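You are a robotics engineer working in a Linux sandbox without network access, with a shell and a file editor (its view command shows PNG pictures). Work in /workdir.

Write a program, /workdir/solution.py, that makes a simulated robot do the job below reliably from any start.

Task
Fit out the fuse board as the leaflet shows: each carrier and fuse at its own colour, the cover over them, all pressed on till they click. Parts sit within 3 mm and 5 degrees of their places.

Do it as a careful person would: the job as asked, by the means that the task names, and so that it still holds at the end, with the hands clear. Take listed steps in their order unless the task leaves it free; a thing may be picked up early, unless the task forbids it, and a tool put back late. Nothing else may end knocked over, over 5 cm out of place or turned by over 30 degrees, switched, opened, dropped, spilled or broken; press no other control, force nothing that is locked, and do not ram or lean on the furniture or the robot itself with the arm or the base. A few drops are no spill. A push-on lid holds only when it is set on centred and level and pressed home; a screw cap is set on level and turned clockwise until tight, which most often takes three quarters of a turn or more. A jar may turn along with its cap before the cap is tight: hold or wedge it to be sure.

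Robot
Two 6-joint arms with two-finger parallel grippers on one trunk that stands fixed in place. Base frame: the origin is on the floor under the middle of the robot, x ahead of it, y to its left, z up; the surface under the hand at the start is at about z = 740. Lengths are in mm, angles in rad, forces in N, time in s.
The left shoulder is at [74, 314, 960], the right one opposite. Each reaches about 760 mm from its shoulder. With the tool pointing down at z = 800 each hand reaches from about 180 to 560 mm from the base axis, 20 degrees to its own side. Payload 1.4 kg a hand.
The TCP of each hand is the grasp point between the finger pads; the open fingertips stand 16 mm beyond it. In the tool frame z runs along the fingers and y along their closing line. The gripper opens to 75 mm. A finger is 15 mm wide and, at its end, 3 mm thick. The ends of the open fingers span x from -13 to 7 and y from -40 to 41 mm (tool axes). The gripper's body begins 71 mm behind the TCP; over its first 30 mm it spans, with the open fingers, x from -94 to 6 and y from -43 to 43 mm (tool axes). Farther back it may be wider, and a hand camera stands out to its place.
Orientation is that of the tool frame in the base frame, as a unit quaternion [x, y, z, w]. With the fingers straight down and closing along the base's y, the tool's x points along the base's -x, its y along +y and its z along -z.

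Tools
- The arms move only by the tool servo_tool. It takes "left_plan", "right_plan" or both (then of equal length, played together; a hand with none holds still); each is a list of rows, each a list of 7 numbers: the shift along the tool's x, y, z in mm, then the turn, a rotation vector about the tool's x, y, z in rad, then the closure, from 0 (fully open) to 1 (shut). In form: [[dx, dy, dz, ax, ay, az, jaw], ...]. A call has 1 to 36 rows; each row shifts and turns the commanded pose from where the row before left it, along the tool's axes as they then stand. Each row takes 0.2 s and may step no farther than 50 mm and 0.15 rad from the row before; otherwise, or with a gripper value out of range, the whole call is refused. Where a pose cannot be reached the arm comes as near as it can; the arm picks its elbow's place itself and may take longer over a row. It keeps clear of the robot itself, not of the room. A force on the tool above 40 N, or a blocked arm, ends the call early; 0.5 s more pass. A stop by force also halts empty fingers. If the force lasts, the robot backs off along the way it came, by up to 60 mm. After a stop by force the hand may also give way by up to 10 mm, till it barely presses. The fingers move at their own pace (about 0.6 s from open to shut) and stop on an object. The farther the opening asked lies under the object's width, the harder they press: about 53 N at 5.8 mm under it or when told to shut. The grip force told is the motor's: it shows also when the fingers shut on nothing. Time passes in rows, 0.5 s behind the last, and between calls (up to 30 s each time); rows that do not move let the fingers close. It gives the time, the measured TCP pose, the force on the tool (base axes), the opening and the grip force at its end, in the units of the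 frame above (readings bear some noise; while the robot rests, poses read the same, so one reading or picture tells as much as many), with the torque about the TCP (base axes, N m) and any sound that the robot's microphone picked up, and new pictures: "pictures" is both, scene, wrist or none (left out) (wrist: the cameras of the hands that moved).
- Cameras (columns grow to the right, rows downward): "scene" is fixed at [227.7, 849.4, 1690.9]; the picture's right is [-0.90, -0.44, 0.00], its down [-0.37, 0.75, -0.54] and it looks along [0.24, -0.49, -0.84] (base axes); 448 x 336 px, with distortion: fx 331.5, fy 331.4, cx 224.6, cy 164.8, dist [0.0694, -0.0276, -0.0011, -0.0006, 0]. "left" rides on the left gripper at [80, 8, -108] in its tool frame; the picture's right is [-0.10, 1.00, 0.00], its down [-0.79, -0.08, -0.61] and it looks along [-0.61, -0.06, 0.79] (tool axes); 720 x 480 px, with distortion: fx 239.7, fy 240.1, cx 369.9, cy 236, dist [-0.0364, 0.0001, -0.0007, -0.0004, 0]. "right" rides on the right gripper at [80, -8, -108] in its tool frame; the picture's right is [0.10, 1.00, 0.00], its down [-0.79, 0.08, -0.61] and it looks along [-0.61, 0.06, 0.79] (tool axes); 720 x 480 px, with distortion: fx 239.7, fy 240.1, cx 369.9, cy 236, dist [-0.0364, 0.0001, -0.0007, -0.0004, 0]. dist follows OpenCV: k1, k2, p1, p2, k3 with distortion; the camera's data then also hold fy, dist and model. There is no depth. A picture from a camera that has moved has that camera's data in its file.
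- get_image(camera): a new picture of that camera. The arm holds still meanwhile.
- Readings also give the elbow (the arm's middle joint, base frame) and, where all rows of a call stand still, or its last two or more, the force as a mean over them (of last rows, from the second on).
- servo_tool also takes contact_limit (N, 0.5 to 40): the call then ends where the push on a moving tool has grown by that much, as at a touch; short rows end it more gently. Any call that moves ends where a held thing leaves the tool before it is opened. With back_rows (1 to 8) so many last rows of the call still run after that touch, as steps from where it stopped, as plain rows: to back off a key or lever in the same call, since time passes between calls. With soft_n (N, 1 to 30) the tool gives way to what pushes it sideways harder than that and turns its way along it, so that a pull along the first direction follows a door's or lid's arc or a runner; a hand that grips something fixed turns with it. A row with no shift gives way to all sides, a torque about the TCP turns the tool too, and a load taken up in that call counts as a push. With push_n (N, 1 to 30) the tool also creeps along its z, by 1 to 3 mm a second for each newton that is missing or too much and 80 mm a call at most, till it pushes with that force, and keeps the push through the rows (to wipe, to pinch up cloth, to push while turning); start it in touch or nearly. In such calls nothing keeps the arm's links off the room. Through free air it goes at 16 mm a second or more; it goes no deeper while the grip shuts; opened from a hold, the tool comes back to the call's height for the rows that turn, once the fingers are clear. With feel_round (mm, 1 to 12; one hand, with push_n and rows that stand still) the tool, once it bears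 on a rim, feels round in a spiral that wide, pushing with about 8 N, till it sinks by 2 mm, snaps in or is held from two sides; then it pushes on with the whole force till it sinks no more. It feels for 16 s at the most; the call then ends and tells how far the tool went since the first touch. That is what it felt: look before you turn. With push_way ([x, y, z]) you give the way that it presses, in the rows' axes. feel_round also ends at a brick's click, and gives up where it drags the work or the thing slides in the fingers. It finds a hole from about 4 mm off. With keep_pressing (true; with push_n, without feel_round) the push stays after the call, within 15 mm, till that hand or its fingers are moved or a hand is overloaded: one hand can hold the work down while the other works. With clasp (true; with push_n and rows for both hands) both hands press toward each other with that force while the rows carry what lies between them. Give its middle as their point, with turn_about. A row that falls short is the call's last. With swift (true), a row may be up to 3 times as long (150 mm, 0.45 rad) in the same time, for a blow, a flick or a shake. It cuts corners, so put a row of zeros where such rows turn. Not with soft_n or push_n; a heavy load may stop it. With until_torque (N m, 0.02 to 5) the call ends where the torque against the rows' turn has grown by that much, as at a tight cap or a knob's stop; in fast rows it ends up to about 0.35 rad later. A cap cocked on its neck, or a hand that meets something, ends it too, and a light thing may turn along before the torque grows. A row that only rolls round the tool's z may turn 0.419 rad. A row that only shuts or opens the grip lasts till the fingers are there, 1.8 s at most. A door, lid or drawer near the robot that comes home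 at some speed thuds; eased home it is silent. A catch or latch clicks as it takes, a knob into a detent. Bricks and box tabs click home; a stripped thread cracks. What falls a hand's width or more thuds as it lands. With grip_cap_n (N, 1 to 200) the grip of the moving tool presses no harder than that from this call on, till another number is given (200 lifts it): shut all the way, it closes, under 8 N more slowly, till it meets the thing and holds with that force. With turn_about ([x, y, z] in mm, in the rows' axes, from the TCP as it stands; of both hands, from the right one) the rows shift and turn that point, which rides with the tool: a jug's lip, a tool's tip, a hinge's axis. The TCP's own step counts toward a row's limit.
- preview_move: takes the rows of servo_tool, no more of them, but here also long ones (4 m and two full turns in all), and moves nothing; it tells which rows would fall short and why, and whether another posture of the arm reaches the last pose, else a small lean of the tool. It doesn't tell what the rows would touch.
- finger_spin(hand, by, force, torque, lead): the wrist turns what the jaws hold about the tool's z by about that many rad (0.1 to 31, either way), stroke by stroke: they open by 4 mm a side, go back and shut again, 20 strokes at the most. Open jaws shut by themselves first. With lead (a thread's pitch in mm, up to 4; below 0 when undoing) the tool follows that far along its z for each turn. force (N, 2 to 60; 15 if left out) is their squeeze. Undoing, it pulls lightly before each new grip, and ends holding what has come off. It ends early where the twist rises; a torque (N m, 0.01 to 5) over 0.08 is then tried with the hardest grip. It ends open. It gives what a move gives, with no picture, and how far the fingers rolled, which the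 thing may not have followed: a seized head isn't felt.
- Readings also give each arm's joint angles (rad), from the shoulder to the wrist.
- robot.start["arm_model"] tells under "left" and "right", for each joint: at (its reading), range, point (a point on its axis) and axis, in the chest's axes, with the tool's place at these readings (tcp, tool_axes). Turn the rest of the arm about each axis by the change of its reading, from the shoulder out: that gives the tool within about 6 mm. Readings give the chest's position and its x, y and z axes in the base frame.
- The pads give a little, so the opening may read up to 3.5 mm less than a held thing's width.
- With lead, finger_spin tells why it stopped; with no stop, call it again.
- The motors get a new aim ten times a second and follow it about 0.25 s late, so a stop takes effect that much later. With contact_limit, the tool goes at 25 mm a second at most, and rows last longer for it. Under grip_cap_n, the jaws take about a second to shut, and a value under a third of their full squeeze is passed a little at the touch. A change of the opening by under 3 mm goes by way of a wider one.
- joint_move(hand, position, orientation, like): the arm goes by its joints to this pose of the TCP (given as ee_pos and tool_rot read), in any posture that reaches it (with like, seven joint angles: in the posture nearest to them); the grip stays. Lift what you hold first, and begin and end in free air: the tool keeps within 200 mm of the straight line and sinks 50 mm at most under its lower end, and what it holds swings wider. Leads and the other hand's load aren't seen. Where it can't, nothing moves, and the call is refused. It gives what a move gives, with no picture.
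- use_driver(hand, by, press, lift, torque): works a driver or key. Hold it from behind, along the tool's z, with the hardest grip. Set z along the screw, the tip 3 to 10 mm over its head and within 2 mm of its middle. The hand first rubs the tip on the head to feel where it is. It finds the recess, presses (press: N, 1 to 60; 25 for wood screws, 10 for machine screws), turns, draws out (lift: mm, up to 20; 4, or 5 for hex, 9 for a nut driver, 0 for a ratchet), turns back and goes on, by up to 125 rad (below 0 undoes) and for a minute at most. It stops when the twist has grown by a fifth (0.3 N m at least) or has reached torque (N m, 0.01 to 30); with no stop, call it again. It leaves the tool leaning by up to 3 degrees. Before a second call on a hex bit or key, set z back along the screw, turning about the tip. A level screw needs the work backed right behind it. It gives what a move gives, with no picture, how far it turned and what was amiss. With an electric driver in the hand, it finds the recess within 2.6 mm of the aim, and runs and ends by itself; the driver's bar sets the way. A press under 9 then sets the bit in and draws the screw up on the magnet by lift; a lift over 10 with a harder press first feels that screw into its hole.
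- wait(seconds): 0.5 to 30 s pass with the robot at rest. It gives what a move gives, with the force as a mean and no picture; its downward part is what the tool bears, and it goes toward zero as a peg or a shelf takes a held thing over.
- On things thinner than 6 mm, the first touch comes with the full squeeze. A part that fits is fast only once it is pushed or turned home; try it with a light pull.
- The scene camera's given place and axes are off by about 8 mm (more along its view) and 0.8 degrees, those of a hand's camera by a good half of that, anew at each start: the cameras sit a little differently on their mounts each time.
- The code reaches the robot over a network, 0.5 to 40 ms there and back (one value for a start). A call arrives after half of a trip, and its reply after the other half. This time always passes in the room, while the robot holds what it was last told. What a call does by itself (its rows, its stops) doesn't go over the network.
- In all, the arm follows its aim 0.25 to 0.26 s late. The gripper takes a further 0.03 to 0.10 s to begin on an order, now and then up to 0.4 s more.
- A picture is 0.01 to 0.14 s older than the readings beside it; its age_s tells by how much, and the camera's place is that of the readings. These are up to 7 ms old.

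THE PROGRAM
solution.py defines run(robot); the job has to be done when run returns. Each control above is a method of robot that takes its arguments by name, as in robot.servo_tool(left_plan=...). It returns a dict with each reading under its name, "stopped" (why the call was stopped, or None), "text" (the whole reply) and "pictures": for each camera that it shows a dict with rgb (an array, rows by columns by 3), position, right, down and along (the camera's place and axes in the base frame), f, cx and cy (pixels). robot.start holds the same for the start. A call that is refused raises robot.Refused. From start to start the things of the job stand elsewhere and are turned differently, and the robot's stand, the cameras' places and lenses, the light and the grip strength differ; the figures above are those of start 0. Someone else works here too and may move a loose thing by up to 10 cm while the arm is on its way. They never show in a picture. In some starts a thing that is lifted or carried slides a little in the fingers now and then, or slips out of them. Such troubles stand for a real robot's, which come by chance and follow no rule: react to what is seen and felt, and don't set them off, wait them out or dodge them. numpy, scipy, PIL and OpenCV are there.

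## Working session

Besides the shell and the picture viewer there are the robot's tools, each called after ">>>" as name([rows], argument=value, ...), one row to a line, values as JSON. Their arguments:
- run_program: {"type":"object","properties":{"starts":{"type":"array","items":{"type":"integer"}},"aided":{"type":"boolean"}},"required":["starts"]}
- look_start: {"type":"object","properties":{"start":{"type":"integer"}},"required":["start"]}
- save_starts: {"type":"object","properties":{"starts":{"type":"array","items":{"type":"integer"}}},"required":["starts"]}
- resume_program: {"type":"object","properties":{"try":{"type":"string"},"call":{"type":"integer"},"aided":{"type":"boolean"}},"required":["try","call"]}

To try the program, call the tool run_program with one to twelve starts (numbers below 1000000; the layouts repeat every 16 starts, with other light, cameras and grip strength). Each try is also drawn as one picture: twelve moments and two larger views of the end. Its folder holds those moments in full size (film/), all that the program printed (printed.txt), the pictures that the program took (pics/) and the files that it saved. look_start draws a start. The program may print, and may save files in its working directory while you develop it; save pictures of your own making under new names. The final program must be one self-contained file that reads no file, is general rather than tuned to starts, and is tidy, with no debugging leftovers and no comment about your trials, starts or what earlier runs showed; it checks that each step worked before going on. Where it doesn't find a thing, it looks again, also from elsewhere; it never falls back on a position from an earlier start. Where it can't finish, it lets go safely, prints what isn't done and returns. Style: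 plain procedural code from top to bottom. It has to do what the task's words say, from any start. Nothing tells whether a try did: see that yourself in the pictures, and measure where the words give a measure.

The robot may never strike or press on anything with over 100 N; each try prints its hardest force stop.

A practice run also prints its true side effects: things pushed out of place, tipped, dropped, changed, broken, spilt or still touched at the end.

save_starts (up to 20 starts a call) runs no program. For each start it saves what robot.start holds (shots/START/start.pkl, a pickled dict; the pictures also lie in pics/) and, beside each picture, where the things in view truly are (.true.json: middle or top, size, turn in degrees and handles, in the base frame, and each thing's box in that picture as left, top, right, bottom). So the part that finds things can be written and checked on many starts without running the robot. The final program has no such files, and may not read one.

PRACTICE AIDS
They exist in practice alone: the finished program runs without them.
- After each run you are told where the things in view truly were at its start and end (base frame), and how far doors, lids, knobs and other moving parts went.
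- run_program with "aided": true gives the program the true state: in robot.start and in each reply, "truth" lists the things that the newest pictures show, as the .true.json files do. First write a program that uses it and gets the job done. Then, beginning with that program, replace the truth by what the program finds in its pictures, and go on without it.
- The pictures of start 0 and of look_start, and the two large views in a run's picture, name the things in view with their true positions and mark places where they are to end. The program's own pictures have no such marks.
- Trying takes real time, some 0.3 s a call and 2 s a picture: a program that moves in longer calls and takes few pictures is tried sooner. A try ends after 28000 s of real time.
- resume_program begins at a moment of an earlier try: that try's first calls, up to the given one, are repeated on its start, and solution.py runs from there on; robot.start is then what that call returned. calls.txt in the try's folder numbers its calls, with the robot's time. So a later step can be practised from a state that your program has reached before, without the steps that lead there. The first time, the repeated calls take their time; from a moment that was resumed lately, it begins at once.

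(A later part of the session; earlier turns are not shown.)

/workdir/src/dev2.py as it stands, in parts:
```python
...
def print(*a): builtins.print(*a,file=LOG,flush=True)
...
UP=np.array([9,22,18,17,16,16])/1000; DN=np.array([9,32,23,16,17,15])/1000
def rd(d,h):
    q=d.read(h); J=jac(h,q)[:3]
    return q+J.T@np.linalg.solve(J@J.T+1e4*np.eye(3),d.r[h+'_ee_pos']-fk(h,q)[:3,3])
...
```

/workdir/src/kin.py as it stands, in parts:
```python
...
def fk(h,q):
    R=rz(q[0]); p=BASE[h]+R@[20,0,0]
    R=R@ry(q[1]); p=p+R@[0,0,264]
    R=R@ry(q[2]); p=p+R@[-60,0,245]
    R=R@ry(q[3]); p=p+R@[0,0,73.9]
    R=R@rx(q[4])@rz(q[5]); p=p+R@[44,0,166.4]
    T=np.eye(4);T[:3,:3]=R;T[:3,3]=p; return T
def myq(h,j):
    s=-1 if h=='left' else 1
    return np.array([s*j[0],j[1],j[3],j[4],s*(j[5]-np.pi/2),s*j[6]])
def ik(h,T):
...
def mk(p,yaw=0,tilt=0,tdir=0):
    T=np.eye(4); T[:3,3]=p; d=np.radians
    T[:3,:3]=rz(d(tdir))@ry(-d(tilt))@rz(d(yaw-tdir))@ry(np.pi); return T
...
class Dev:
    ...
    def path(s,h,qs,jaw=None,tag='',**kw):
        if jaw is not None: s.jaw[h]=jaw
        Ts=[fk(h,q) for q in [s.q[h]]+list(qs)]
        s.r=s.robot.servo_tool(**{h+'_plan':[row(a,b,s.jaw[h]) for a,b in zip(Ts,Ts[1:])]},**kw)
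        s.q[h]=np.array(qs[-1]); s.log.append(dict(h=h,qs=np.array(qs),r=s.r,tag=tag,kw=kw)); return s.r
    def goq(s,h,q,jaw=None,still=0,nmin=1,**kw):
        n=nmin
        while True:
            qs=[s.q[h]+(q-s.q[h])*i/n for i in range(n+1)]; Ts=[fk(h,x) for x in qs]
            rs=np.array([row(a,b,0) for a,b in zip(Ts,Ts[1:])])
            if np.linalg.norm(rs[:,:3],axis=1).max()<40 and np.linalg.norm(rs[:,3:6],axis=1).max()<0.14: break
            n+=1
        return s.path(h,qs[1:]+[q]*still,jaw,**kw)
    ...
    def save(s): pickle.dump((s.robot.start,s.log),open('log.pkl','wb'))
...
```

>>> run_program(starts=[1,3], aided=true)

```text
start 1: the program ran to its end; ended at 90 s after 35 calls; force stops 0; side effects: none; picture: runs/014_start1/film.png
truly, at the start (base frame, mm): slate fuse board middle [511.0, 257.0, 758.0], turned 26.0 degrees; green fuse carrier middle [481.0, 576.0, 769.0], turned -77.0 degrees; green fuse middle [347.0, 30.0, 747.0], turned -86.0 degrees; yellow fuse carrier middle [635.0, 566.0, 761.0], turned -117.0 degrees; yellow fuse middle [407.0, -113.0, 747.0], turned 95.0 degrees; red fuse carrier middle [562.0, 438.0, 761.0], turned 80.0 degrees; red fuse middle [368.0, 81.0, 747.0], turned 51.0 degrees; blue fuse carrier middle [468.0, 634.0, 769.0], turned -77.0 degrees; blue fuse middle [472.0, 1.0, 757.0], turned -95.0 degrees; clear fuse cover middle [618.0, 14.0, 783.0], turned -79.0 degrees; fuse holder middle [474.0, 25.0, 747.0], turned -95.0 degrees; carrier holder middle [475.0, 605.0, 751.0], turned -77.0 degrees
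truly, at the end (base frame, mm): slate fuse board middle [511.0, 257.0, 758.0], turned 26.0 degrees; green fuse carrier middle [481.0, 576.0, 769.0], turned -77.0 degrees; green fuse middle [347.0, 30.0, 747.0], turned -86.0 degrees; yellow fuse carrier middle [635.0, 566.0, 761.0], turned -117.0 degrees; yellow fuse middle [407.0, -113.0, 747.0], turned 95.0 degrees; red fuse carrier middle [562.0, 438.0, 761.0], turned 80.0 degrees; red fuse middle [368.0, 81.0, 747.0], turned 51.0 degrees; blue fuse carrier middle [468.0, 634.0, 769.0], turned -77.0 degrees; blue fuse middle [472.0, 1.0, 757.0], turned -95.0 degrees; clear fuse cover middle [618.0, 14.0, 783.0], turned -79.0 degrees

start 3: the program ran to its end; ended at 85 s after 34 calls; force stops 0; side effects: none; picture: runs/014_start3/film.png
truly, at the start (base frame, mm): slate fuse board middle [651.0, 199.0, 758.0], turned 106.0 degrees; green fuse carrier middle [454.0, 439.0, 769.0], turned -104.0 degrees; green fuse middle [449.0, 14.0, 747.0], turned -170.0 degrees; yellow fuse carrier middle [748.0, 580.0, 761.0], turned 105.0 degrees; yellow fuse middle [425.0, -143.0, 747.0], turned -16.0 degrees; red fuse carrier middle [440.0, 380.0, 769.0], turned -104.0 degrees; red fuse middle [444.0, 100.0, 747.0], turned -78.0 degrees; blue fuse carrier middle [666.0, 383.0, 761.0], turned 70.0 degrees; blue fuse middle [515.0, -103.0, 757.0], turned -90.0 degrees; clear fuse cover middle [685.0, -175.0, 783.0], turned 28.0 degrees; fuse holder middle [515.0, -80.0, 747.0], turned -90.0 degrees; carrier holder middle [462.0, 468.0, 751.0], turned -104.0 degrees
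truly, at the end (base frame, mm): slate fuse board middle [651.0, 199.0, 758.0], turned 106.0 degrees; green fuse carrier middle [454.0, 439.0, 769.0], turned -104.0 degrees; green fuse middle [449.0, 14.0, 747.0], turned -170.0 degrees; yellow fuse carrier middle [748.0, 580.0, 761.0], turned 105.0 degrees; yellow fuse middle [425.0, -143.0, 747.0], turned -16.0 degrees; red fuse carrier middle [440.0, 380.0, 769.0], turned -104.0 degrees; red fuse middle [444.0, 100.0, 747.0], turned -78.0 degrees; blue fuse carrier middle [666.0, 383.0, 761.0], turned 70.0 degrees; blue fuse middle [515.0, -103.0, 757.0], turned -90.0 degrees; clear fuse cover middle [685.0, -175.0, 783.0], turned 28.0 degrees; carrier holder middle [462.0, 468.0, 751.0], turned -104.0 degrees
```

```bash
cd /workdir; cat runs/014_start*/dev.txt; cat > lm.py <<'E'
import sys,pickle,cv2,numpy as np
st,log=pickle.load(open(sys.argv[1]+'/log.pkl','rb')); cols=int(sys.argv[2]); sc=float(sys.argv[3]); tags=sys.argv[4:]
ims=[]
for i,e in enumerate(log):
    if e['r'].get('pictures') and (not tags or any(t in e['tag'] for t in tags)):
        im=cv2.resize(e['r']['pictures'][e['h']]['rgb'][...,::-1],None,fx=sc,fy=sc,interpolation=cv2.INTER_AREA); cv2.putText(im,f"{i} {e['tag']}",(4,14),0,.45,(255,0,255),1); ims.append(im)
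while len(ims)%cols: ims.append(ims[0]*0)
cv2.imwrite('v/a.png',np.vstack([np.hstack(ims[i:i+cols]) for i in range(0,len(ims),cols)]))
E
python3 lm.py runs/014_start3 5 .5
```

```text
{'carrier holder': {'name': 'carrier holder', 'centre': [475.0, 605.0, 751.0], 'size': [230.0, 85.0, 22.0], 'yaw': -77.0, 'tilt': 0, 'foot_top_z': [740.0, 762.0]}, 'leaflet': {'name': 'leaflet', 'centre': [847.0, 295.0, 873.0], 'size': [420.0, 193.0, 265.0], 'yaw': -78.0, 'tilt': 0, 'foot_top_z': [740.0, 1005.0]}}
25 ['stopped in row 11 (left hand): the arm was blocked; the commanded pose is now the measured one']
{'carrier holder': {'name': 'carrier holder', 'centre': [462.0, 468.0, 751.0], 'size': [230.0, 85.0, 22.0], 'yaw': -104.0, 'tilt': 0, 'foot_top_z': [740.0, 762.0]}, 'leaflet': {'name': 'leaflet', 'centre': [875.0, 265.0, 873.0], 'size': [420.0, 193.0, 265.0], 'yaw': -93.0, 'tilt': 0, 'foot_top_z': [740.0, 1005.0]}}
```

View /workdir/v/a.png

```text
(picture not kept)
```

```bash
cd /workdir; python3 - <<'E'
import sys; sys.path.insert(0,'src')
from kin import *
st,log=pickle.load(open('runs/014_start3/log.pkl','rb'))
for i in (24,25,26):
    e=log[i]; print(i,e['qs'][0],e['qs'][-1],len(e['qs']),myq('left',e['r']['left_joint angles']),e['r']['left_ee_pos'],e['r']['time_s'],e['r']['left_wrist_force'])
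for q in log[25]['qs']: print(q,fk('left',q)[:3,3],(fk('left',q)@[80,0,-108,1])[:3])
E
```

```text
24 [-0.101  1.118  0.568  1.163  0.02  -0.933] [-0.169  0.623  1.405  0.588 -0.003  0.089] 11 [-0.161  0.642  1.464  0.592  0.007  0.077] [537.4, 225.1, 862.4] 62.9 [-5.7, 1.7, -2.5]
25 [-0.184  0.515  1.44   0.659 -0.003  0.08 ] [-0.319 -0.45   1.75   1.3    0.     0.   ] 10 [-0.291 -0.414  1.714  1.304  0.019  0.005] [269.2, 234.3, 1096.0] 65.4 [0.5, 1.3, 3.9]
26 [-0.332 -0.317  1.67   1.303 -0.     0.009] [-0.468  1.018  0.874  1.334 -0.004  0.101] 13 [-0.457  1.005  0.958  1.328  0.014  0.08 ] [431.1, 119.1, 831.9] 68.6 [-8.7, 4.7, -0.6]
[-0.184  0.515  1.44   0.659 -0.003  0.08 ] [535.336 215.493 923.804] [415.255 244.024 977.006]
[-0.199  0.408  1.474  0.73  -0.003  0.071] [511.358 212.526 954.772] [ 391.459  242.215 1007.75 ]
[-0.214  0.301  1.509  0.802 -0.002  0.062] [484.927 210.794 983.053] [ 365.222  241.64  1035.81 ]
[-0.229  0.194  1.543  0.873 -0.002  0.053] [ 456.377  210.337 1008.437] [ 336.88   242.34  1060.976]
[-0.244  0.086  1.578  0.944 -0.002  0.044] [ 426.058  211.173 1030.746] [ 306.783  244.331 1083.071]
[-0.259 -0.021  1.612  1.015 -0.001  0.035] [ 394.332  213.297 1049.84 ] [ 275.291  247.61  1101.953]
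[-0.274 -0.128  1.647  1.086 -0.001  0.027] [ 361.567  216.681 1065.611] [ 242.773  252.147 1117.516]
[-0.289 -0.235  1.681  1.158 -0.001  0.018] [ 328.132  221.275 1077.99 ] [ 209.599  257.893 1129.691]
[-0.304 -0.343  1.716  1.229 -0.     0.009] [ 294.397  227.007 1086.944] [ 176.138  264.775 1138.445]
[-0.319 -0.45   1.75   1.3    0.     0.   ] [ 260.723  233.784 1092.476] [ 142.751  272.702 1143.78 ]
```

```bash
cd /workdir; python3 - <<'E'
import sys; sys.path.insert(0,'src')
from kin import *
st,log=pickle.load(open('runs/014_start3/log.pkl','rb'))
for i,e in enumerate(log[:26]):
    h=e['h']; print(i,h,e['qs'][-1].round(2),len(e['qs']),((e['qs'][-1]-myq(h,e['r'][h+'_joint angles']))*1000).round(0),e['r']['time_s'])
for q in log[24]['qs']: print(q,fk('left',q)[:3,3],(fk('left',q)@[80,0,-108,1])[:3])
print(log[24]['r']['text'][-400:])
E
```

```text
0 left [ 0.65 -0.45  1.75  1.3   0.    0.  ] 7 [ 16.   2.  12. -16.  21. -16.] 2.1
1 right [ 0.56 -0.45  1.75  1.3   0.    0.  ] 6 [  2.   6.  20. -11.   9. -33.] 3.8
2 right [-0.3  -0.45  1.75  1.3   0.    0.  ] 7 [ -9.   2.  12. -11. -14.  -5.] 5.7
3 left [ 0.9  -0.45  1.75  1.3   0.    0.  ] 4 [  5.   2.   3. -14.  14.   5.] 7.0
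4 left [ 0.3  -0.45  1.75  1.3   0.    0.  ] 7 [ -4. -14.  13.  -2. -12.  -9.] 9.0
5 left [-0.2  -0.45  1.75  1.3   0.    0.  ] 6 [-3. -8. 13. -2. -9. -7.] 10.7
6 left [-0.7  -0.45  1.75  1.3   0.    0.  ] 6 [-4.  0.  8. -7. -9. -5.] 12.4
7 left [ 0.7  -0.45  1.75  1.3   0.    0.  ] 11 [ 5. 11.  6. -9. 17. 10.] 15.2
8 right [-0.1  -0.45  1.75  1.3   0.    0.  ] 4 [ -1.   0.   8. -11.  -3.  -7.] 16.5
9 right [ 0.4  -0.45  1.75  1.3   0.    0.  ] 6 [  0.   0.   8. -11.  11. -12.] 18.2
10 right [ 0.9  -0.45  1.75  1.3   0.    0.  ] 6 [  6.   0.  13.  -7.  12. -10.] 20.0
11 right [ 0.67  0.99  0.77  0.67 -0.02 -0.02] 15 [ -4.  21. -31. -15.  -9.  -8.] 23.6
12 right [ 0.6   1.07  0.81  0.55 -0.07  1.15] 11 [ -7.  26.   2. -17. -11.  13.] 26.4
13 right [ 0.75  1.05  0.84  0.54  0.03 -1.19] 20 [  3.   4.  13. -15.   9. -15.] 30.9
14 right [ 0.57 -0.45  1.75  1.3   0.    0.  ] 14 [-26.   4.  17.  21. -17.  16.] 34.2
15 right [ 0.38  0.82  1.23  1.17 -0.   -0.02] 12 [ -8.  20. -38.   4. -10. -16.] 37.2
16 right [ 0.39  1.03  0.79  1.22 -0.   -0.02] 5 [ -3.  32. -31.  22. -13. -14.] 38.7
17 right [ 0.18  1.11  0.42  1.16 -0.01 -0.01] 6 [ -0.  58. -96.  30. -14.  -1.] 40.4
18 right [ 0.26  0.98  0.79  0.93  0.03 -1.  ] 10 [  6. -39.  14. -15.  12. -15.] 43.0
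19 right [-0.3  -0.45  1.75  1.3   0.    0.  ] 19 [ 2.  0. 12. 17. -3. 19.] 47.3
20 left [ 0.27 -0.45  1.75  1.3   0.    0.  ] 4 [ -9.   0.   6.   0.  -7. -12.] 48.6
21 left [-0.17  1.11  0.59  1.09 -0.    0.09] 16 [ 4. 38. -6. -7. -8. 12.] 52.4
22 left [-0.25  1.18  0.47  1.23 -0.03  1.24] 11 [ -7.   8.  33.  -2. -16.  15.] 55.1
23 left [-0.09  1.18  0.46  1.23  0.02 -1.06] 20 [  6. -17.  54. -34.  16. -14.] 59.7
24 left [-0.17  0.62  1.41  0.59 -0.    0.09] 11 [ -8. -19. -59.  -4. -10.  12.] 62.9
25 left [-0.32 -0.45  1.75  1.3   0.    0.  ] 10 [-28. -36.  36.  -4. -19.  -5.] 65.4
[-0.101  1.118  0.568  1.163  0.02  -0.933] [604.941 205.933 869.823] [521.971 151.895 960.706]
[-0.11   1.056  0.673  1.091  0.017 -0.805] [600.979 205.757 873.462] [508.37  159.751 959.316]
[-0.118  0.994  0.777  1.019  0.014 -0.678] [596.29  206.253 876.717] [495.351 169.246 957.375]
[-0.127  0.932  0.882  0.947  0.011 -0.55 ] [590.957 207.363 879.626] [483.094 180.159 955.054]
[-0.135  0.87   0.987  0.875  0.008 -0.422] [585.048 209.022 882.227] [471.733 192.244 952.528]
[-0.144  0.808  1.091  0.804  0.005 -0.294] [578.619 211.157 884.564] [461.357 205.243 949.975]
[-0.152  0.746  1.196  0.732  0.002 -0.167] [571.71  213.69  886.678] [452.004 218.885 947.567]
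[-0.161  0.685  1.301  0.66  -0.001 -0.039] [564.348 216.541 888.607] [443.668 232.896 945.466]
[-0.169  0.623  1.405  0.588 -0.003  0.089] [556.547 219.63  890.389] [436.297 247.004 943.819]
[-0.169  0.623  1.405  0.588 -0.003  0.089] [556.547 219.63  890.389] [436.297 247.004 943.819]
[-0.169  0.623  1.405  0.588 -0.003  0.089] [556.547 219.63  890.389] [436.297 247.004 943.819]
_finger_force: 40.1
right_joint angles: [-0.304, -0.45, 0.0, 1.742, 1.285, 1.576, -0.019]
right_elbow: [-29.9, -272.0, 1199.4]
left joints allow a turn about the tool's z of: [1.92, -2.094]
chest position: [-0.1, -0.0, 960.1]
chest axes: [[1.0, 0.0, 0.0], [0.0, 1.0, 0.0], [0.0, 0.0, 1.0]]
stops so far: 1
stopped in row 11 (left hand): the arm was blocked; the commanded pose is now the measured one
```

```bash
cd /workdir; cat > src/e7.py <<'E'
def run(robot):
    d=Dev(robot); h='left'; MID=(UP-DN)/2
    try:
        q0=ik(h,mk([480,420,860],40,10,16))
        r=robot.joint_move(hand=h,position=fk(h,q0)[:3,3].tolist(),orientation=Rot.from_matrix(fk(h,q0)[:3,:3]).as_quat().tolist()); d.r=r; d.q[h]=q0
        print('jm',r['time_s'],(q0-rd(d,h))*1000,r['text'][-300:])
        for mode in ('plain','detour','long'):
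          for j,s in ((0,1),(1,1),(1,-1),(2,1),(2,-1),(3,1),(4,1)):
            d.goq(h,q0,still=2); qa=rd(d,h); c=qa+MID; c[j]=qa[j]+s*(UP[j] if s>0 else DN[j])*.6; out=[]
            for k in range(14):
                c=c.copy(); c[j]+=s*.002
                b=c.copy(); b[j]-=s*.012
                d.path(h,[c]*3 if mode=='plain' else [b,b,c,c,c] if mode=='detour' else [c]*8); out.append((rd(d,h)-qa)*1000)
            out=np.array(out); print(mode,j,s,'lead',round((c-rd(d,h))[j]*1000,1),(s*out[:,j]).round(1),'others',out[-1].round(1))
    finally: d.save()
E
cat src/kin.py src/dev2.py src/e7.py > solution.py
```

```text
(no output)
```

>>> run_program(starts=[0], aided=true)

```text
start 0: the program ran to its end; ended at 498 s after 316 calls; force stops 0; side effects: none; picture: runs/015_start0/film.png
truly, at the start (base frame, mm): slate fuse board middle [442.0, 283.0, 758.0], turned 15.0 degrees; green fuse carrier middle [414.0, 485.0, 769.0], turned -101.0 degrees; green fuse middle [354.0, -16.0, 757.0], turned -85.0 degrees; yellow fuse carrier middle [340.0, 657.0, 761.0], turned 56.0 degrees; yellow fuse middle [532.0, -21.0, 747.0], turned 67.0 degrees; red fuse carrier middle [451.0, 423.0, 769.0], turned -92.0 degrees; red fuse middle [342.0, 131.0, 747.0], turned -51.0 degrees; blue fuse carrier middle [496.0, 540.0, 769.0], turned -96.0 degrees; blue fuse middle [359.0, -64.0, 757.0], turned -85.0 degrees; clear fuse cover middle [604.0, -140.0, 783.0], turned -22.0 degrees; fuse holder middle [357.0, -41.0, 747.0], turned -85.0 degrees; carrier holder middle [454.0, 513.0, 751.0], turned -92.0 degrees
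truly, at the end (base frame, mm): slate fuse board middle [442.0, 283.0, 758.0], turned 15.0 degrees; green fuse carrier middle [414.0, 485.0, 769.0], turned -101.0 degrees; green fuse middle [354.0, -16.0, 757.0], turned -85.0 degrees; yellow fuse carrier middle [340.0, 657.0, 761.0], turned 56.0 degrees; yellow fuse middle [532.0, -21.0, 747.0], turned 67.0 degrees; red fuse carrier middle [451.0, 423.0, 769.0], turned -92.0 degrees; red fuse middle [342.0, 131.0, 747.0], turned -51.0 degrees; blue fuse carrier middle [496.0, 540.0, 769.0], turned -96.0 degrees; blue fuse middle [359.0, -64.0, 757.0], turned -85.0 degrees; clear fuse cover middle [604.0, -140.0, 783.0], turned -22.0 degrees; carrier holder middle [454.0, 513.0, 751.0], turned -92.0 degrees; fuse holder middle [357.0, -41.0, 747.0], turned -85.0 degrees; leaflet middle [780.0, 315.0, 873.0], turned -100.0 degrees
```

```bash
cd /workdir; cat runs/015*/dev.txt
```

```text
jm 1.2 [ 11.228  13.392 -18.107 -22.462   2.03  -85.448] 0]
right_wrist_torque: [0.01, -0.04, -0.01]
right_finger_gap: 75.1
right_finger_force: 0.0
right_joint angles: [0.831, 0.403, 0.0, 1.398, 1.333, 1.555, 0.81]
right_elbow: [140.6, -209.3, 1202.9]
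chest position: [-0.1, 0.0, 960.0]
chest axes: [[1.0, -0.0002, 0.0], [0.0002, 1.0, 0.0], [0.0, 0.0, 1.0]]
plain 0 1 lead 10.0 [-0.2  0.2  3.3  3.5  5.8  6.5  9.2 11.7 15.  18.4 18.7 19.5 23.  23.4] others [23.4 -3.1  4.5 -1.8 -0.1  0. ]
plain 1 1 lead 23.5 [-2.  -1.8 -0.7 -0.6 -0.4 -0.8  9.   9.   8.7  8.8  9.   9.2 17.9 17.7] others [ 0.4 17.7  1.8  1.4  1.8  2.1]
plain 1 -1 lead -34.1 [ 1.4  2.2  2.2  1.9  2.1  7.9  8.   8.2  8.6  8.3  8.8 13.1 13.7 13.1] others [  0.8 -13.1   2.2  -1.4  -1.9   2. ]
plain 2 1 lead 8.2 [ 2.6  4.6  4.8 10.1 10.3 14.9 18.2 24.3 25.4 23.8 23.9 26.6 30.1 30.6] others [ 1.5 -3.  30.6 -1.7  2.1 -0. ]
plain 2 -1 lead -21.8 [-1.5 -0.2 -1.4 -0.8  0.4  1.5 13.2 13.5 14.1 13.  13.9 15.8 18.1 20. ] others [  0.5  -0.5 -20.    0.3  -0.2   0.1]
plain 3 1 lead 14.0 [ 0.   1.2  1.2  1.   1.1  0.3 11.2 12.  12.  12.  11.4 25.1 25.8 24.2] others [ 2.7 -1.3  1.4 24.2  1.8  0.1]
plain 4 1 lead 9.7 [-0.  -0.   3.7  3.9  4.1  4.1  7.2  6.9 11.  13.9 13.9 13.9 16.1 27.9] others [ 2.2 -2.1  0.4 -1.5 27.9  2. ]
detour 0 1 lead 9.3 [ 3.4  3.6  3.8  4.4  6.7 11.9 12.  13.3 14.7 15.3 19.6 19.8 22.  24.1] others [24.1 -3.5  3.6 -2.1 -0.   0.1]
detour 1 1 lead 12.7 [ 0.4  0.   0.7  0.7  2.3  3.5  6.3  8.   9.5 10.9 10.1 24.7 22.2 28.5] others [ 3.  28.5 -4.3  3.4  3.4 -0.1]
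detour 1 -1 lead -34.9 [ 2.4  1.7  2.1  2.5  2.1  2.4  3.7  4.3  3.9  4.1  4.7  5.2  5.3 12.3] others [  3.3 -12.3   0.6  -4.2   0.3  -0. ]
detour 2 1 lead 16.1 [ 0.4  1.7  2.7  8.8  7.3 11.4 10.7 14.1 15.1 16.2 14.  15.8 16.  22.7] others [ 1.1 -2.3 22.7 -2.2  3.6  0.1]
detour 2 -1 lead -11.5 [ 1.6  7.   9.   9.3 10.4 10.8 11.3 12.6 13.5 14.2 21.1 29.7 30.  30.3] others [  1.1   1.5 -30.3   0.    2.4  -0.1]
detour 3 1 lead 18.2 [-0.   0.8  2.   2.1  2.1  1.3  9.5  8.   7.  14.9 13.4 12.7 19.9 20. ] others [ 0.3  0.3 -0.8 20.   3.9  0.1]
detour 4 1 lead 10.4 [ 3.8  4.   5.6  5.8  5.8  5.9  6.  13.7 16.2 16.2 15.7 15.8 15.8 27.2] others [-0.7  1.3 -1.6 -0.4 27.2 -1.1]
long 0 1 lead 14.3 [ 1.3  3.   3.7  4.4  5.   5.4  6.2  7.1  9.3  9.9 14.  14.9 15.6 19.1] others [19.1 -1.2  0.4 -2.  -0.1  0. ]
long 1 1 lead 13.2 [ 1.2  3.1  9.   9.2  9.4 16.1 16.  16.9 23.6 24.5 24.1 24.2 27.8 28. ] others [ 0.2 28.  -6.   1.   3.9  0.1]
long 1 -1 lead -43.7 [-0.9 -0.6 -0.1  0.4  0.2  0.4  0.1  1.9  2.3  2.7  2.2  3.1  3.7  3.5] others [-1.2 -3.5 -7.7 -1.   2.  -0.1]
long 2 1 lead 15.9 [-0.1  1.3  1.3  1.5  2.9  5.7  6.9  5.7  6.5  7.8 13.8 20.3 22.2 22.9] others [-0.   0.5 22.9  0.2  4.   0. ]
long 2 -1 lead -5.0 [ 3.7  7.9  8.8 17.7 19.7 18.4 20.5 22.1 28.5 29.5 30.2 31.6 33.8 36.8] others [ -1.9   5.3 -36.8   1.7   2.   -0. ]
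long 3 1 lead 13.7 [ 2.3  2.4  4.2  4.   4.   4.   4.  11.3 11.4 10.7 17.6 17.9 17.9 24.5] others [-0.4  3.3 -7.9 24.5  3.4  0.1]
long 4 1 lead 9.4 [ 4.2  4.2  4.2  5.3  4.9  4.9  5.2 16.  15.9 16.3 16.6 18.  18.  28.2] others [-0.5  3.7 -8.9  0.3 28.2 -0. ]
```

```bash
cd /workdir; cat > src/e7.py <<'E'
def run(robot):
    d=Dev(robot); h='left'; MID=(UP-DN)/2
    try:
        q0=ik(h,mk([480,420,860],40,10,16)); d.goq(h,q0,still=4)
        for j,s in ((4,1),(3,1),(1,1)):
            d.goq(h,q0,still=2); qa=rd(d,h); c=qa+MID; out=[]
            for k in range(50):
                c=c.copy(); c[j]+=s*.0012; d.path(h,[c]*2); out.append((rd(d,h)-qa)*1000)
            out=np.array(out); print('ramp',j,(out[:,j]).round(0).astype(int).tolist(),'others',out[-1].round(1))
        for j,amps in ((4,(16,20,24,28,34)),(3,(16,20,24,28,34)),(0,(10,13,16,20)),(1,(28,34,40)),(2,(16,22,28))):
          for a in amps:
            out=[]
            for s in (1,1,1,1,-1,-1,-1,-1):
                qa=rd(d,h); c=qa+MID; p=c.copy(); p[j]+=s*a/1000
                d.path(h,[c,p,c]); out.append((rd(d,h)-qa)*1000)
            out=np.array(out); print('pulse',j,a,out[:,j].round(1),'others',abs(np.delete(out,j,1)).max().round(1))
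    finally: d.save()
E
cat src/kin.py src/dev2.py src/e7.py > solution.py
```

```text
(no output)
```

>>> run_program(starts=[0], aided=true)

```text
start 0: the program ran to its end; ended at 330 s after 314 calls; force stops 0; side effects: none; picture: runs/016_start0/film.png
truly, at the start (base frame, mm): slate fuse board middle [442.0, 283.0, 758.0], turned 15.0 degrees; green fuse carrier middle [414.0, 485.0, 769.0], turned -101.0 degrees; green fuse middle [354.0, -16.0, 757.0], turned -85.0 degrees; yellow fuse carrier middle [340.0, 657.0, 761.0], turned 56.0 degrees; yellow fuse middle [532.0, -21.0, 747.0], turned 67.0 degrees; red fuse carrier middle [451.0, 423.0, 769.0], turned -92.0 degrees; red fuse middle [342.0, 131.0, 747.0], turned -51.0 degrees; blue fuse carrier middle [496.0, 540.0, 769.0], turned -96.0 degrees; blue fuse middle [359.0, -64.0, 757.0], turned -85.0 degrees; clear fuse cover middle [604.0, -140.0, 783.0], turned -22.0 degrees; fuse holder middle [357.0, -41.0, 747.0], turned -85.0 degrees; carrier holder middle [454.0, 513.0, 751.0], turned -92.0 degrees
truly, at the end (base frame, mm): slate fuse board middle [442.0, 283.0, 758.0], turned 15.0 degrees; green fuse carrier middle [416.0, 487.0, 769.0], turned -101.0 degrees; green fuse middle [354.0, -16.0, 757.0], turned -85.0 degrees; yellow fuse carrier middle [340.0, 657.0, 761.0], turned 56.0 degrees; yellow fuse middle [532.0, -21.0, 747.0], turned 67.0 degrees; red fuse carrier middle [459.0, 423.0, 769.0], turned -91.0 degrees; red fuse middle [342.0, 131.0, 747.0], turned -51.0 degrees; blue fuse carrier middle [498.0, 542.0, 769.0], turned -96.0 degrees; blue fuse middle [359.0, -64.0, 757.0], turned -85.0 degrees; clear fuse cover middle [604.0, -140.0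, 783.0], turned -22.0 degrees; carrier holder middle [457.0, 514.0, 751.0], turned -92.0 degrees; fuse holder middle [357.0, -41.0, 747.0], turned -85.0 degrees; leaflet middle [780.0, 315.0, 873.0], turned -100.0 degrees
```

```bash
cd /workdir; cat runs/016*/dev.txt
```

```text
ramp 4 [-1, -1, -1, -1, -1, 1, 0, 1, 1, 1, 0, 0, 2, 2, 2, 2, 2, 2, 4, 4, 4, 4, 6, 6, 16, 16, 16, 16, 16, 16, 18, 20, 20, 20, 20, 21, 21, 21, 30, 32, 32, 32, 32, 32, 32, 32, 32, 32, 42, 42] others [-1.7 -3.4  2.8 -2.9 41.9  0.1]
ramp 3 [-8, -8, -8, -8, -8, -8, -8, -8, -7, -7, -7, -7, -8, -8, -7, -3, -3, -3, -4, -4, -4, -4, -4, -3, -4, -4, -3, -3, 3, 4, 4, 5, 4, 3, 3, 3, 12, 11, 11, 12, 12, 12, 12, 12, 12, 18, 19, 19, 18, 19] others [-4.4 -4.8 21.3 18.6  1.7 -2. ]
ramp 1 [-2, -2, -2, -2, -2, -2, -2, -2, -3, -2, -2, -2, -2, -2, -2, -2, -1, -1, -1, -1, -2, -1, -1, -1, -1, -1, 0, 0, 0, 0, 0, 1, 0, 0, 6, 6, 6, 7, 7, 6, 7, 15, 15, 15, 15, 15, 15, 15, 24, 24] others [ -2.9  23.9  31.2 -28.2   0.4   1.9]
pulse 4 16 [-0.  -0.2 -0.3  0.4 -3.3 -3.8 -3.1 -3.7] others 24.7
pulse 4 20 [-0.1 -0.5  0.2  0.1 -2.9 -3.9 -4.8 -2. ] others 21.5
pulse 4 24 [-0.6 -0.  -0.8  0.  -1.9 -2.8 -2.5 -3.5] others 8.9
pulse 4 28 [ 0.1 -0.  -0.7 -0.  -0.9 -1.7 -1.7 -2.4] others 6.8
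pulse 4 34 [ 0.2 -0.  -0.9 -0.4 -1.7 -1.7 -5.6 -1.7] others 12.4
pulse 3 16 [ -6.7  -5.4  -5.4  -8.2 -10.8  -8.9  -3.8  -6.2] others 9.0
pulse 3 20 [ -2.2  -5.3  -6.4  -3.3  -8.8 -11.1  -6.9  -3.5] others 8.7
pulse 3 24 [ -4.8  -5.5  -4.8  -5.2  -5.3  -5.4 -10.6  -3.3] others 8.3
pulse 3 28 [-0.9 -2.7 -7.  -3.6 -5.9 -4.7 -8.6 -3.3] others 6.6
pulse 3 34 [-2.8 -3.9 -2.2 -2.  -6.5 -2.7 -5.8 -2. ] others 4.4
pulse 0 10 [-0.4 -0.3 -1.5 -0.9 -4.  -2.4 -2.8 -2.4] others 10.0
pulse 0 13 [-0.1  0.  -0.6  0.2 -5.  -4.6 -3.2 -2.2] others 10.2
pulse 0 16 [-1.3 -0.4  0.2 -0.6 -4.3 -4.9 -4.3 -4.1] others 12.1
pulse 0 20 [-1.4  0.4  0.2 -1.5 -4.3 -5.9 -4.3 -4.9] others 13.7
pulse 1 28 [-0.1  1.  -1.  -0.4 -2.3 -3.1 -3.  -2.5] others 16.2
pulse 1 34 [ 1.8 -1.3 -0.4  0.1 -1.4 -1.  -0.8 -1.7] others 18.9
pulse 1 40 [ 0.2 -0.4 -0.3 -0.3 -1.8 -0.6 -0.  -0.9] others 21.7
pulse 2 16 [10.7 10.  12.3 10.6  5.   6.1  6.1  3.4] others 26.7
pulse 2 22 [12.4 20.6 20.9 19.   0.8  1.1  3.7  2.3] others 31.6
pulse 2 28 [22.6 18.8 16.  16.8  1.3  2.2  1.7  0.1] others 34.9
```

```bash
cd /workdir; sed -n '5,8p' runs/016_start0/calls.txt | cut -c1-600; cat > src/e7.py <<'E'
def run(robot):
    d=Dev(robot); h='left'
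    def sh(t): print(t,d.r['time_s'],d.r['left_ee_pos'],d.r['left_joint angles'],d.r['left_wrist_force'],d.r['left_wrist_torque'])
    def S(rows): d.r=robot.servo_tool(left_plan=rows)
    def shake():
        S([[s*a*6,s*a*6,s*a*12,s*a*.04,s*a*.04,s*a*.04,0] for a in (1,.8,.6,.4) for s in (1,-1,-1,1)][:0] or [[0]*7])
    q0=ik(h,mk([380,420,920],20,10,16)); d.goq(h,q0,still=4); sh('start')
    S([[0,5,0,0,0,0,0]]*4); sh('pre y')
    for k in range(10): S([[0,.04,0,0,0,0,0]]*36)
    sh('360 x .04 y')
    for k in range(30): S([[0,.44,0,0,0,0,0]])
    sh('30 calls x .44 y')
    S([[0,0,0,0,0,.02,0]]*4); sh('pre roll')
    for k in range(10): S([[0,0,0,0,0,.0004,0]]*36); sh('  36 x .0004')
    o=[]
    for k in range(40): S([[0,0,0,0,0,.0014,0]]); o.append((d.r['left_joint angles'][6],d.r['left_wrist_torque'][2]))
    print(o)
    for k in range(4):
        for i in range(10): S([[0]*7])
        sh('10 still calls')
    r=robot.preview_move(left_plan=[[-500,0,0,0,0,0,0]]); print(r['text'])
    r=robot.preview_move(left_plan=[[0,0,0,0,0,0,0]]); print(r['text'])
E
cat src/kin.py src/dev2.py src/e7.py > solution.py
```

```text
5 7.1 s servo_tool
6 8.1 s servo_tool
7 9.0 s servo_tool
8 9.9 s servo_tool
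```

>>> run_program(starts=[0], aided=true)

```text
start 0: the program ran to its end; ended at 241 s after 135 calls; force stops 0; side effects: none; picture: runs/017_start0/film.png
truly, at the start (base frame, mm): slate fuse board middle [442.0, 283.0, 758.0], turned 15.0 degrees; green fuse carrier middle [414.0, 485.0, 769.0], turned -101.0 degrees; green fuse middle [354.0, -16.0, 757.0], turned -85.0 degrees; yellow fuse carrier middle [340.0, 657.0, 761.0], turned 56.0 degrees; yellow fuse middle [532.0, -21.0, 747.0], turned 67.0 degrees; red fuse carrier middle [451.0, 423.0, 769.0], turned -92.0 degrees; red fuse middle [342.0, 131.0, 747.0], turned -51.0 degrees; blue fuse carrier middle [496.0, 540.0, 769.0], turned -96.0 degrees; blue fuse middle [359.0, -64.0, 757.0], turned -85.0 degrees; clear fuse cover middle [604.0, -140.0, 783.0], turned -22.0 degrees; fuse holder middle [357.0, -41.0, 747.0], turned -85.0 degrees; carrier holder middle [454.0, 513.0, 751.0], turned -92.0 degrees
truly, at the end (base frame, mm): slate fuse board middle [442.0, 283.0, 758.0], turned 15.0 degrees; green fuse carrier middle [414.0, 485.0, 769.0], turned -101.0 degrees; green fuse middle [354.0, -16.0, 757.0], turned -85.0 degrees; yellow fuse carrier middle [340.0, 657.0, 761.0], turned 56.0 degrees; yellow fuse middle [532.0, -21.0, 747.0], turned 67.0 degrees; red fuse carrier middle [451.0, 423.0, 769.0], turned -92.0 degrees; red fuse middle [342.0, 131.0, 747.0], turned -51.0 degrees; blue fuse carrier middle [496.0, 540.0, 769.0], turned -96.0 degrees; blue fuse middle [359.0, -64.0, 757.0], turned -85.0 degrees; clear fuse cover middle [604.0, -140.0, 783.0], turned -22.0 degrees; carrier holder middle [454.0, 513.0, 751.0], turned -92.0 degrees;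 fuse holder middle [357.0, -41.0, 747.0], turned -85.0 degrees; leaflet middle [780.0, 315.0, 873.0], turned -100.0 degrees
```

```bash
cd /workdir; cat runs/017*/dev.txt
```

```text
start 2.6 [371.3, 419.0, 919.0] [-0.363, 0.281, 0.0, 1.731, 0.977, 1.567, -0.024] [-7.9, -2.0, -3.2] [0.06, 0.11, -0.1]
pre y 3.9 [366.1, 434.0, 920.0] [-0.41, 0.279, 0.0, 1.73, 0.976, 1.564, -0.052] [-6.3, -4.2, -1.5] [0.03, 0.1, 0.1]
360 x .04 y 81.3 [370.6, 438.1, 921.5] [-0.417, 0.288, 0.0, 1.712, 0.972, 1.559, -0.059] [-2.7, -1.3, 0.5] [0.06, 0.09, 0.07]
30 calls x .44 y 103.5 [367.3, 447.2, 921.6] [-0.443, 0.288, 0.0, 1.71, 0.972, 1.555, -0.089] [-3.6, -3.5, 0.1] [0.06, 0.04, 0.12]
pre roll 104.8 [366.8, 449.5, 921.3] [-0.442, 0.29, 0.0, 1.709, 0.972, 1.553, -0.152] [-3.3, -0.7, -0.7] [0.01, 0.01, 0.11]
  36 x .0004 112.5 [367.2, 449.8, 921.3] [-0.442, 0.29, 0.0, 1.709, 0.972, 1.553, -0.166] [-3.8, -1.4, -0.7] [0.04, 0.06, 0.11]
  36 x .0004 120.3 [367.0, 450.3, 921.7] [-0.442, 0.29, 0.0, 1.709, 0.97, 1.553, -0.182] [-2.0, -1.4, -0.5] [0.05, 0.07, 0.09]
  36 x .0004 128.0 [367.3, 450.5, 921.6] [-0.44, 0.291, 0.0, 1.709, 0.97, 1.553, -0.19] [-1.3, -0.7, 1.6] [0.04, 0.09, 0.09]
  36 x .0004 135.8 [367.2, 451.0, 921.4] [-0.44, 0.291, 0.0, 1.709, 0.97, 1.552, -0.204] [-1.1, -0.8, 0.3] [0.06, 0.1, 0.09]
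  36 x .0004 143.5 [367.2, 451.4, 921.2] [-0.44, 0.291, 0.0, 1.709, 0.97, 1.552, -0.215] [-0.4, -0.9, 1.4] [0.02, 0.05, 0.08]
  36 x .0004 151.2 [367.3, 451.4, 921.0] [-0.438, 0.291, 0.0, 1.709, 0.97, 1.552, -0.227] [-0.4, 0.3, 1.5] [0.06, 0.08, 0.07]
  36 x .0004 159.0 [367.5, 451.6, 920.7] [-0.438, 0.293, 0.0, 1.709, 0.97, 1.552, -0.237] [-1.5, -0.5, 0.4] [0.07, 0.04, 0.06]
  36 x .0004 166.7 [367.7, 451.4, 920.6] [-0.436, 0.293, 0.0, 1.709, 0.97, 1.552, -0.241] [-0.4, 0.3, 1.0] [-0.05, 0.04, 0.11]
  36 x .0004 174.4 [367.7, 451.8, 920.5] [-0.436, 0.293, 0.0, 1.709, 0.97, 1.55, -0.257] [-0.6, -0.4, 0.9] [0.04, 0.05, 0.09]
  36 x .0004 182.2 [367.9, 451.8, 920.4] [-0.433, 0.293, 0.0, 1.709, 0.97, 1.552, -0.269] [-0.8, -0.1, -0.4] [0.02, 0.01, 0.1]
[(-0.269, 0.13), (-0.269, 0.07), (-0.269, 0.11), (-0.274, 0.1), (-0.276, 0.07), (-0.276, 0.05), (-0.276, 0.09), (-0.276, 0.08), (-0.281, 0.13), (-0.283, 0.05), (-0.283, 0.09), (-0.283, 0.09), (-0.283, 0.07), (-0.283, 0.11), (-0.288, 0.06), (-0.288, 0.08), (-0.288, 0.06), (-0.288, 0.08), (-0.288, 0.1), (-0.291, 0.1), (-0.293, 0.08), (-0.293, 0.13), (-0.293, 0.05), (-0.293, 0.05), (-0.297, 0.08), (-0.297, 0.08), (-0.297, 0.11), (-0.297, 0.12), (-0.302, 0.08), (-0.304, 0.09), (-0.304, 0.07), (-0.309, 0.05), (-0.311, 0.04), (-0.311, 0.06), (-0.311, 0.1), (-0.311, 0.07), (-0.311, 0.11), (-0.318, 0.1), (-0.318, 0.08), (-0.318, 0.07)]
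10 still calls 219.1 [368.4, 451.7, 920.1] [-0.428, 0.295, 0.0, 1.709, 0.969, 1.552, -0.318] [0.1, 0.9, 0.4] [0.01, 0.03, 0.13]
10 still calls 226.5 [368.4, 451.5, 920.0] [-0.426, 0.295, 0.0, 1.709, 0.969, 1.552, -0.318] [-0.8, -0.1, -0.9] [-0.05, 0.0, 0.09]
10 still calls 233.9 [368.6, 451.3, 919.9] [-0.426, 0.295, 0.0, 1.709, 0.969, 1.552, -0.318] [-0.6, -0.2, 0.2] [0.05, -0.01, 0.09]
10 still calls 241.3 [368.7, 451.1, 919.9] [-0.424, 0.295, 0.0, 1.709, 0.969, 1.55, -0.319] [-0.9, 0.4, 0.1] [-0.03, 0.03, 0.08]
left hand would fall short: row 1 (row 1: joint 4 at its end (1 is at the shoulder); short by 353.0 mm and 0.0 rad; no clear posture reaches the last pose from here)
every row is in reach
```

```bash
cd /workdir; cat > src/e7.py <<'E'
def run(robot):
    d=Dev(robot); h='left'
    def probe(v,hi):
        lo=0
        for i in range(10):
            m=(lo+hi)/2
            if 'every row' in robot.preview_move(left_plan=[[m*x for x in v]+[0]])['text']: lo=m
            else: hi=m
        return round(lo,4)
    def sh(t): print(t,probe([-1,0,0,0,0,0],256),d.r['left_ee_pos'],d.r['left_joint angles'],d.r['left_wrist_force'])
    def S(rows): d.r=robot.servo_tool(left_plan=rows)
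    q0=ik(h,mk([380,420,920],20,10,16)); d.goq(h,q0,still=4); sh('start')
    for a in (.04,.14,.137,1.04):
        for k in range(4): S([[a,0,0,0,0,0,0]]*35+[[-35*a,0,0,0,0,0,0]])
        sh(f'x {a}')
    for a in (.0004,.0014):
        for k in range(2): S([[0,0,0,0,a,0,0]]*35+[[0,0,0,0,-35*a,0,0]])
        sh(f'ry {a}')
    for a in (.04,.3):
        for k in range(25): S([[a,0,0,0,0,0,0]])
        S([[-25*a,0,0,0,0,0,0]]); sh(f'calls x {a}')
    for k in range(20): S([[0]*7]*2)
    sh('still')
E
cat src/kin.py src/dev2.py src/e7.py > solution.py
```

```text
(no output)
```

>>> run_program(starts=[0], aided=true)

```text
start 0: the program ran to its end; ended at 218 s after 193 calls; force stops 0; side effects: none; picture: runs/018_start0/film.png
truly, at the start (base frame, mm): slate fuse board middle [442.0, 283.0, 758.0], turned 15.0 degrees; green fuse carrier middle [414.0, 485.0, 769.0], turned -101.0 degrees; green fuse middle [354.0, -16.0, 757.0], turned -85.0 degrees; yellow fuse carrier middle [340.0, 657.0, 761.0], turned 56.0 degrees; yellow fuse middle [532.0, -21.0, 747.0], turned 67.0 degrees; red fuse carrier middle [451.0, 423.0, 769.0], turned -92.0 degrees; red fuse middle [342.0, 131.0, 747.0], turned -51.0 degrees; blue fuse carrier middle [496.0, 540.0, 769.0], turned -96.0 degrees; blue fuse middle [359.0, -64.0, 757.0], turned -85.0 degrees; clear fuse cover middle [604.0, -140.0, 783.0], turned -22.0 degrees; fuse holder middle [357.0, -41.0, 747.0], turned -85.0 degrees; carrier holder middle [454.0, 513.0, 751.0], turned -92.0 degrees
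truly, at the end (base frame, mm): slate fuse board middle [442.0, 283.0, 758.0], turned 15.0 degrees; green fuse carrier middle [414.0, 485.0, 769.0], turned -101.0 degrees; green fuse middle [354.0, -16.0, 757.0], turned -85.0 degrees; yellow fuse carrier middle [340.0, 657.0, 761.0], turned 56.0 degrees; yellow fuse middle [532.0, -21.0, 747.0], turned 67.0 degrees; red fuse carrier middle [451.0, 423.0, 769.0], turned -92.0 degrees; red fuse middle [342.0, 131.0, 747.0], turned -51.0 degrees; blue fuse carrier middle [496.0, 540.0, 769.0], turned -96.0 degrees; blue fuse middle [359.0, -64.0, 757.0], turned -85.0 degrees; clear fuse cover middle [604.0, -140.0, 783.0], turned -22.0 degrees; carrier holder middle [454.0, 513.0, 751.0], turned -92.0 degrees; fuse holder middle [357.0, -41.0, 747.0], turned -85.0 degrees; leaflet middle [780.0, 315.0, 873.0], turned -100.0 degrees
```

```bash
cd /workdir; cat runs/018*/dev.txt
```

```text
start 143.5 [371.7, 419.3, 919.2] [-0.365, 0.281, 0.0, 1.731, 0.976, 1.567, -0.023] [-7.4, -2.0, -3.1]
x 0.04 138.0 [378.2, 421.8, 921.0] [-0.365, 0.295, 0.0, 1.705, 0.976, 1.566, -0.023] [-9.1, -3.1, -1.9]
x 0.14 132.5 [386.1, 424.6, 922.7] [-0.365, 0.314, 0.0, 1.672, 0.977, 1.564, -0.021] [-8.9, -3.0, -3.1]
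x 0.137 127.25 [392.4, 426.2, 923.6] [-0.365, 0.33, 0.0, 1.648, 0.979, 1.564, -0.021] [-9.1, -3.0, -2.7]
x 1.04 122.5 [398.8, 428.6, 925.0] [-0.365, 0.346, 0.0, 1.621, 0.977, 1.562, -0.019] [-6.1, -2.0, -2.0]
ry 0.0004 122.5 [399.0, 429.0, 924.7] [-0.365, 0.367, 0.0, 1.592, 1.007, 1.562, -0.019] [1.1, 0.1, 0.0]
ry 0.0014 122.5 [398.7, 427.8, 919.1] [-0.363, 0.394, 0.0, 1.578, 1.025, 1.562, -0.019] [8.1, 4.0, 1.6]
calls x 0.04 121.5 [399.4, 427.8, 918.7] [-0.363, 0.391, 0.0, 1.583, 1.016, 1.562, -0.017] [3.8, 1.3, 0.0]
calls x 0.3 121.5 [394.4, 426.1, 917.2] [-0.363, 0.375, 0.0, 1.611, 1.005, 1.56, -0.017] [-3.4, -1.3, -2.7]
still 121.5 [396.5, 426.7, 918.8] [-0.363, 0.375, 0.0, 1.604, 1.005, 1.56, -0.016] [-3.4, 0.0, -1.6]
```

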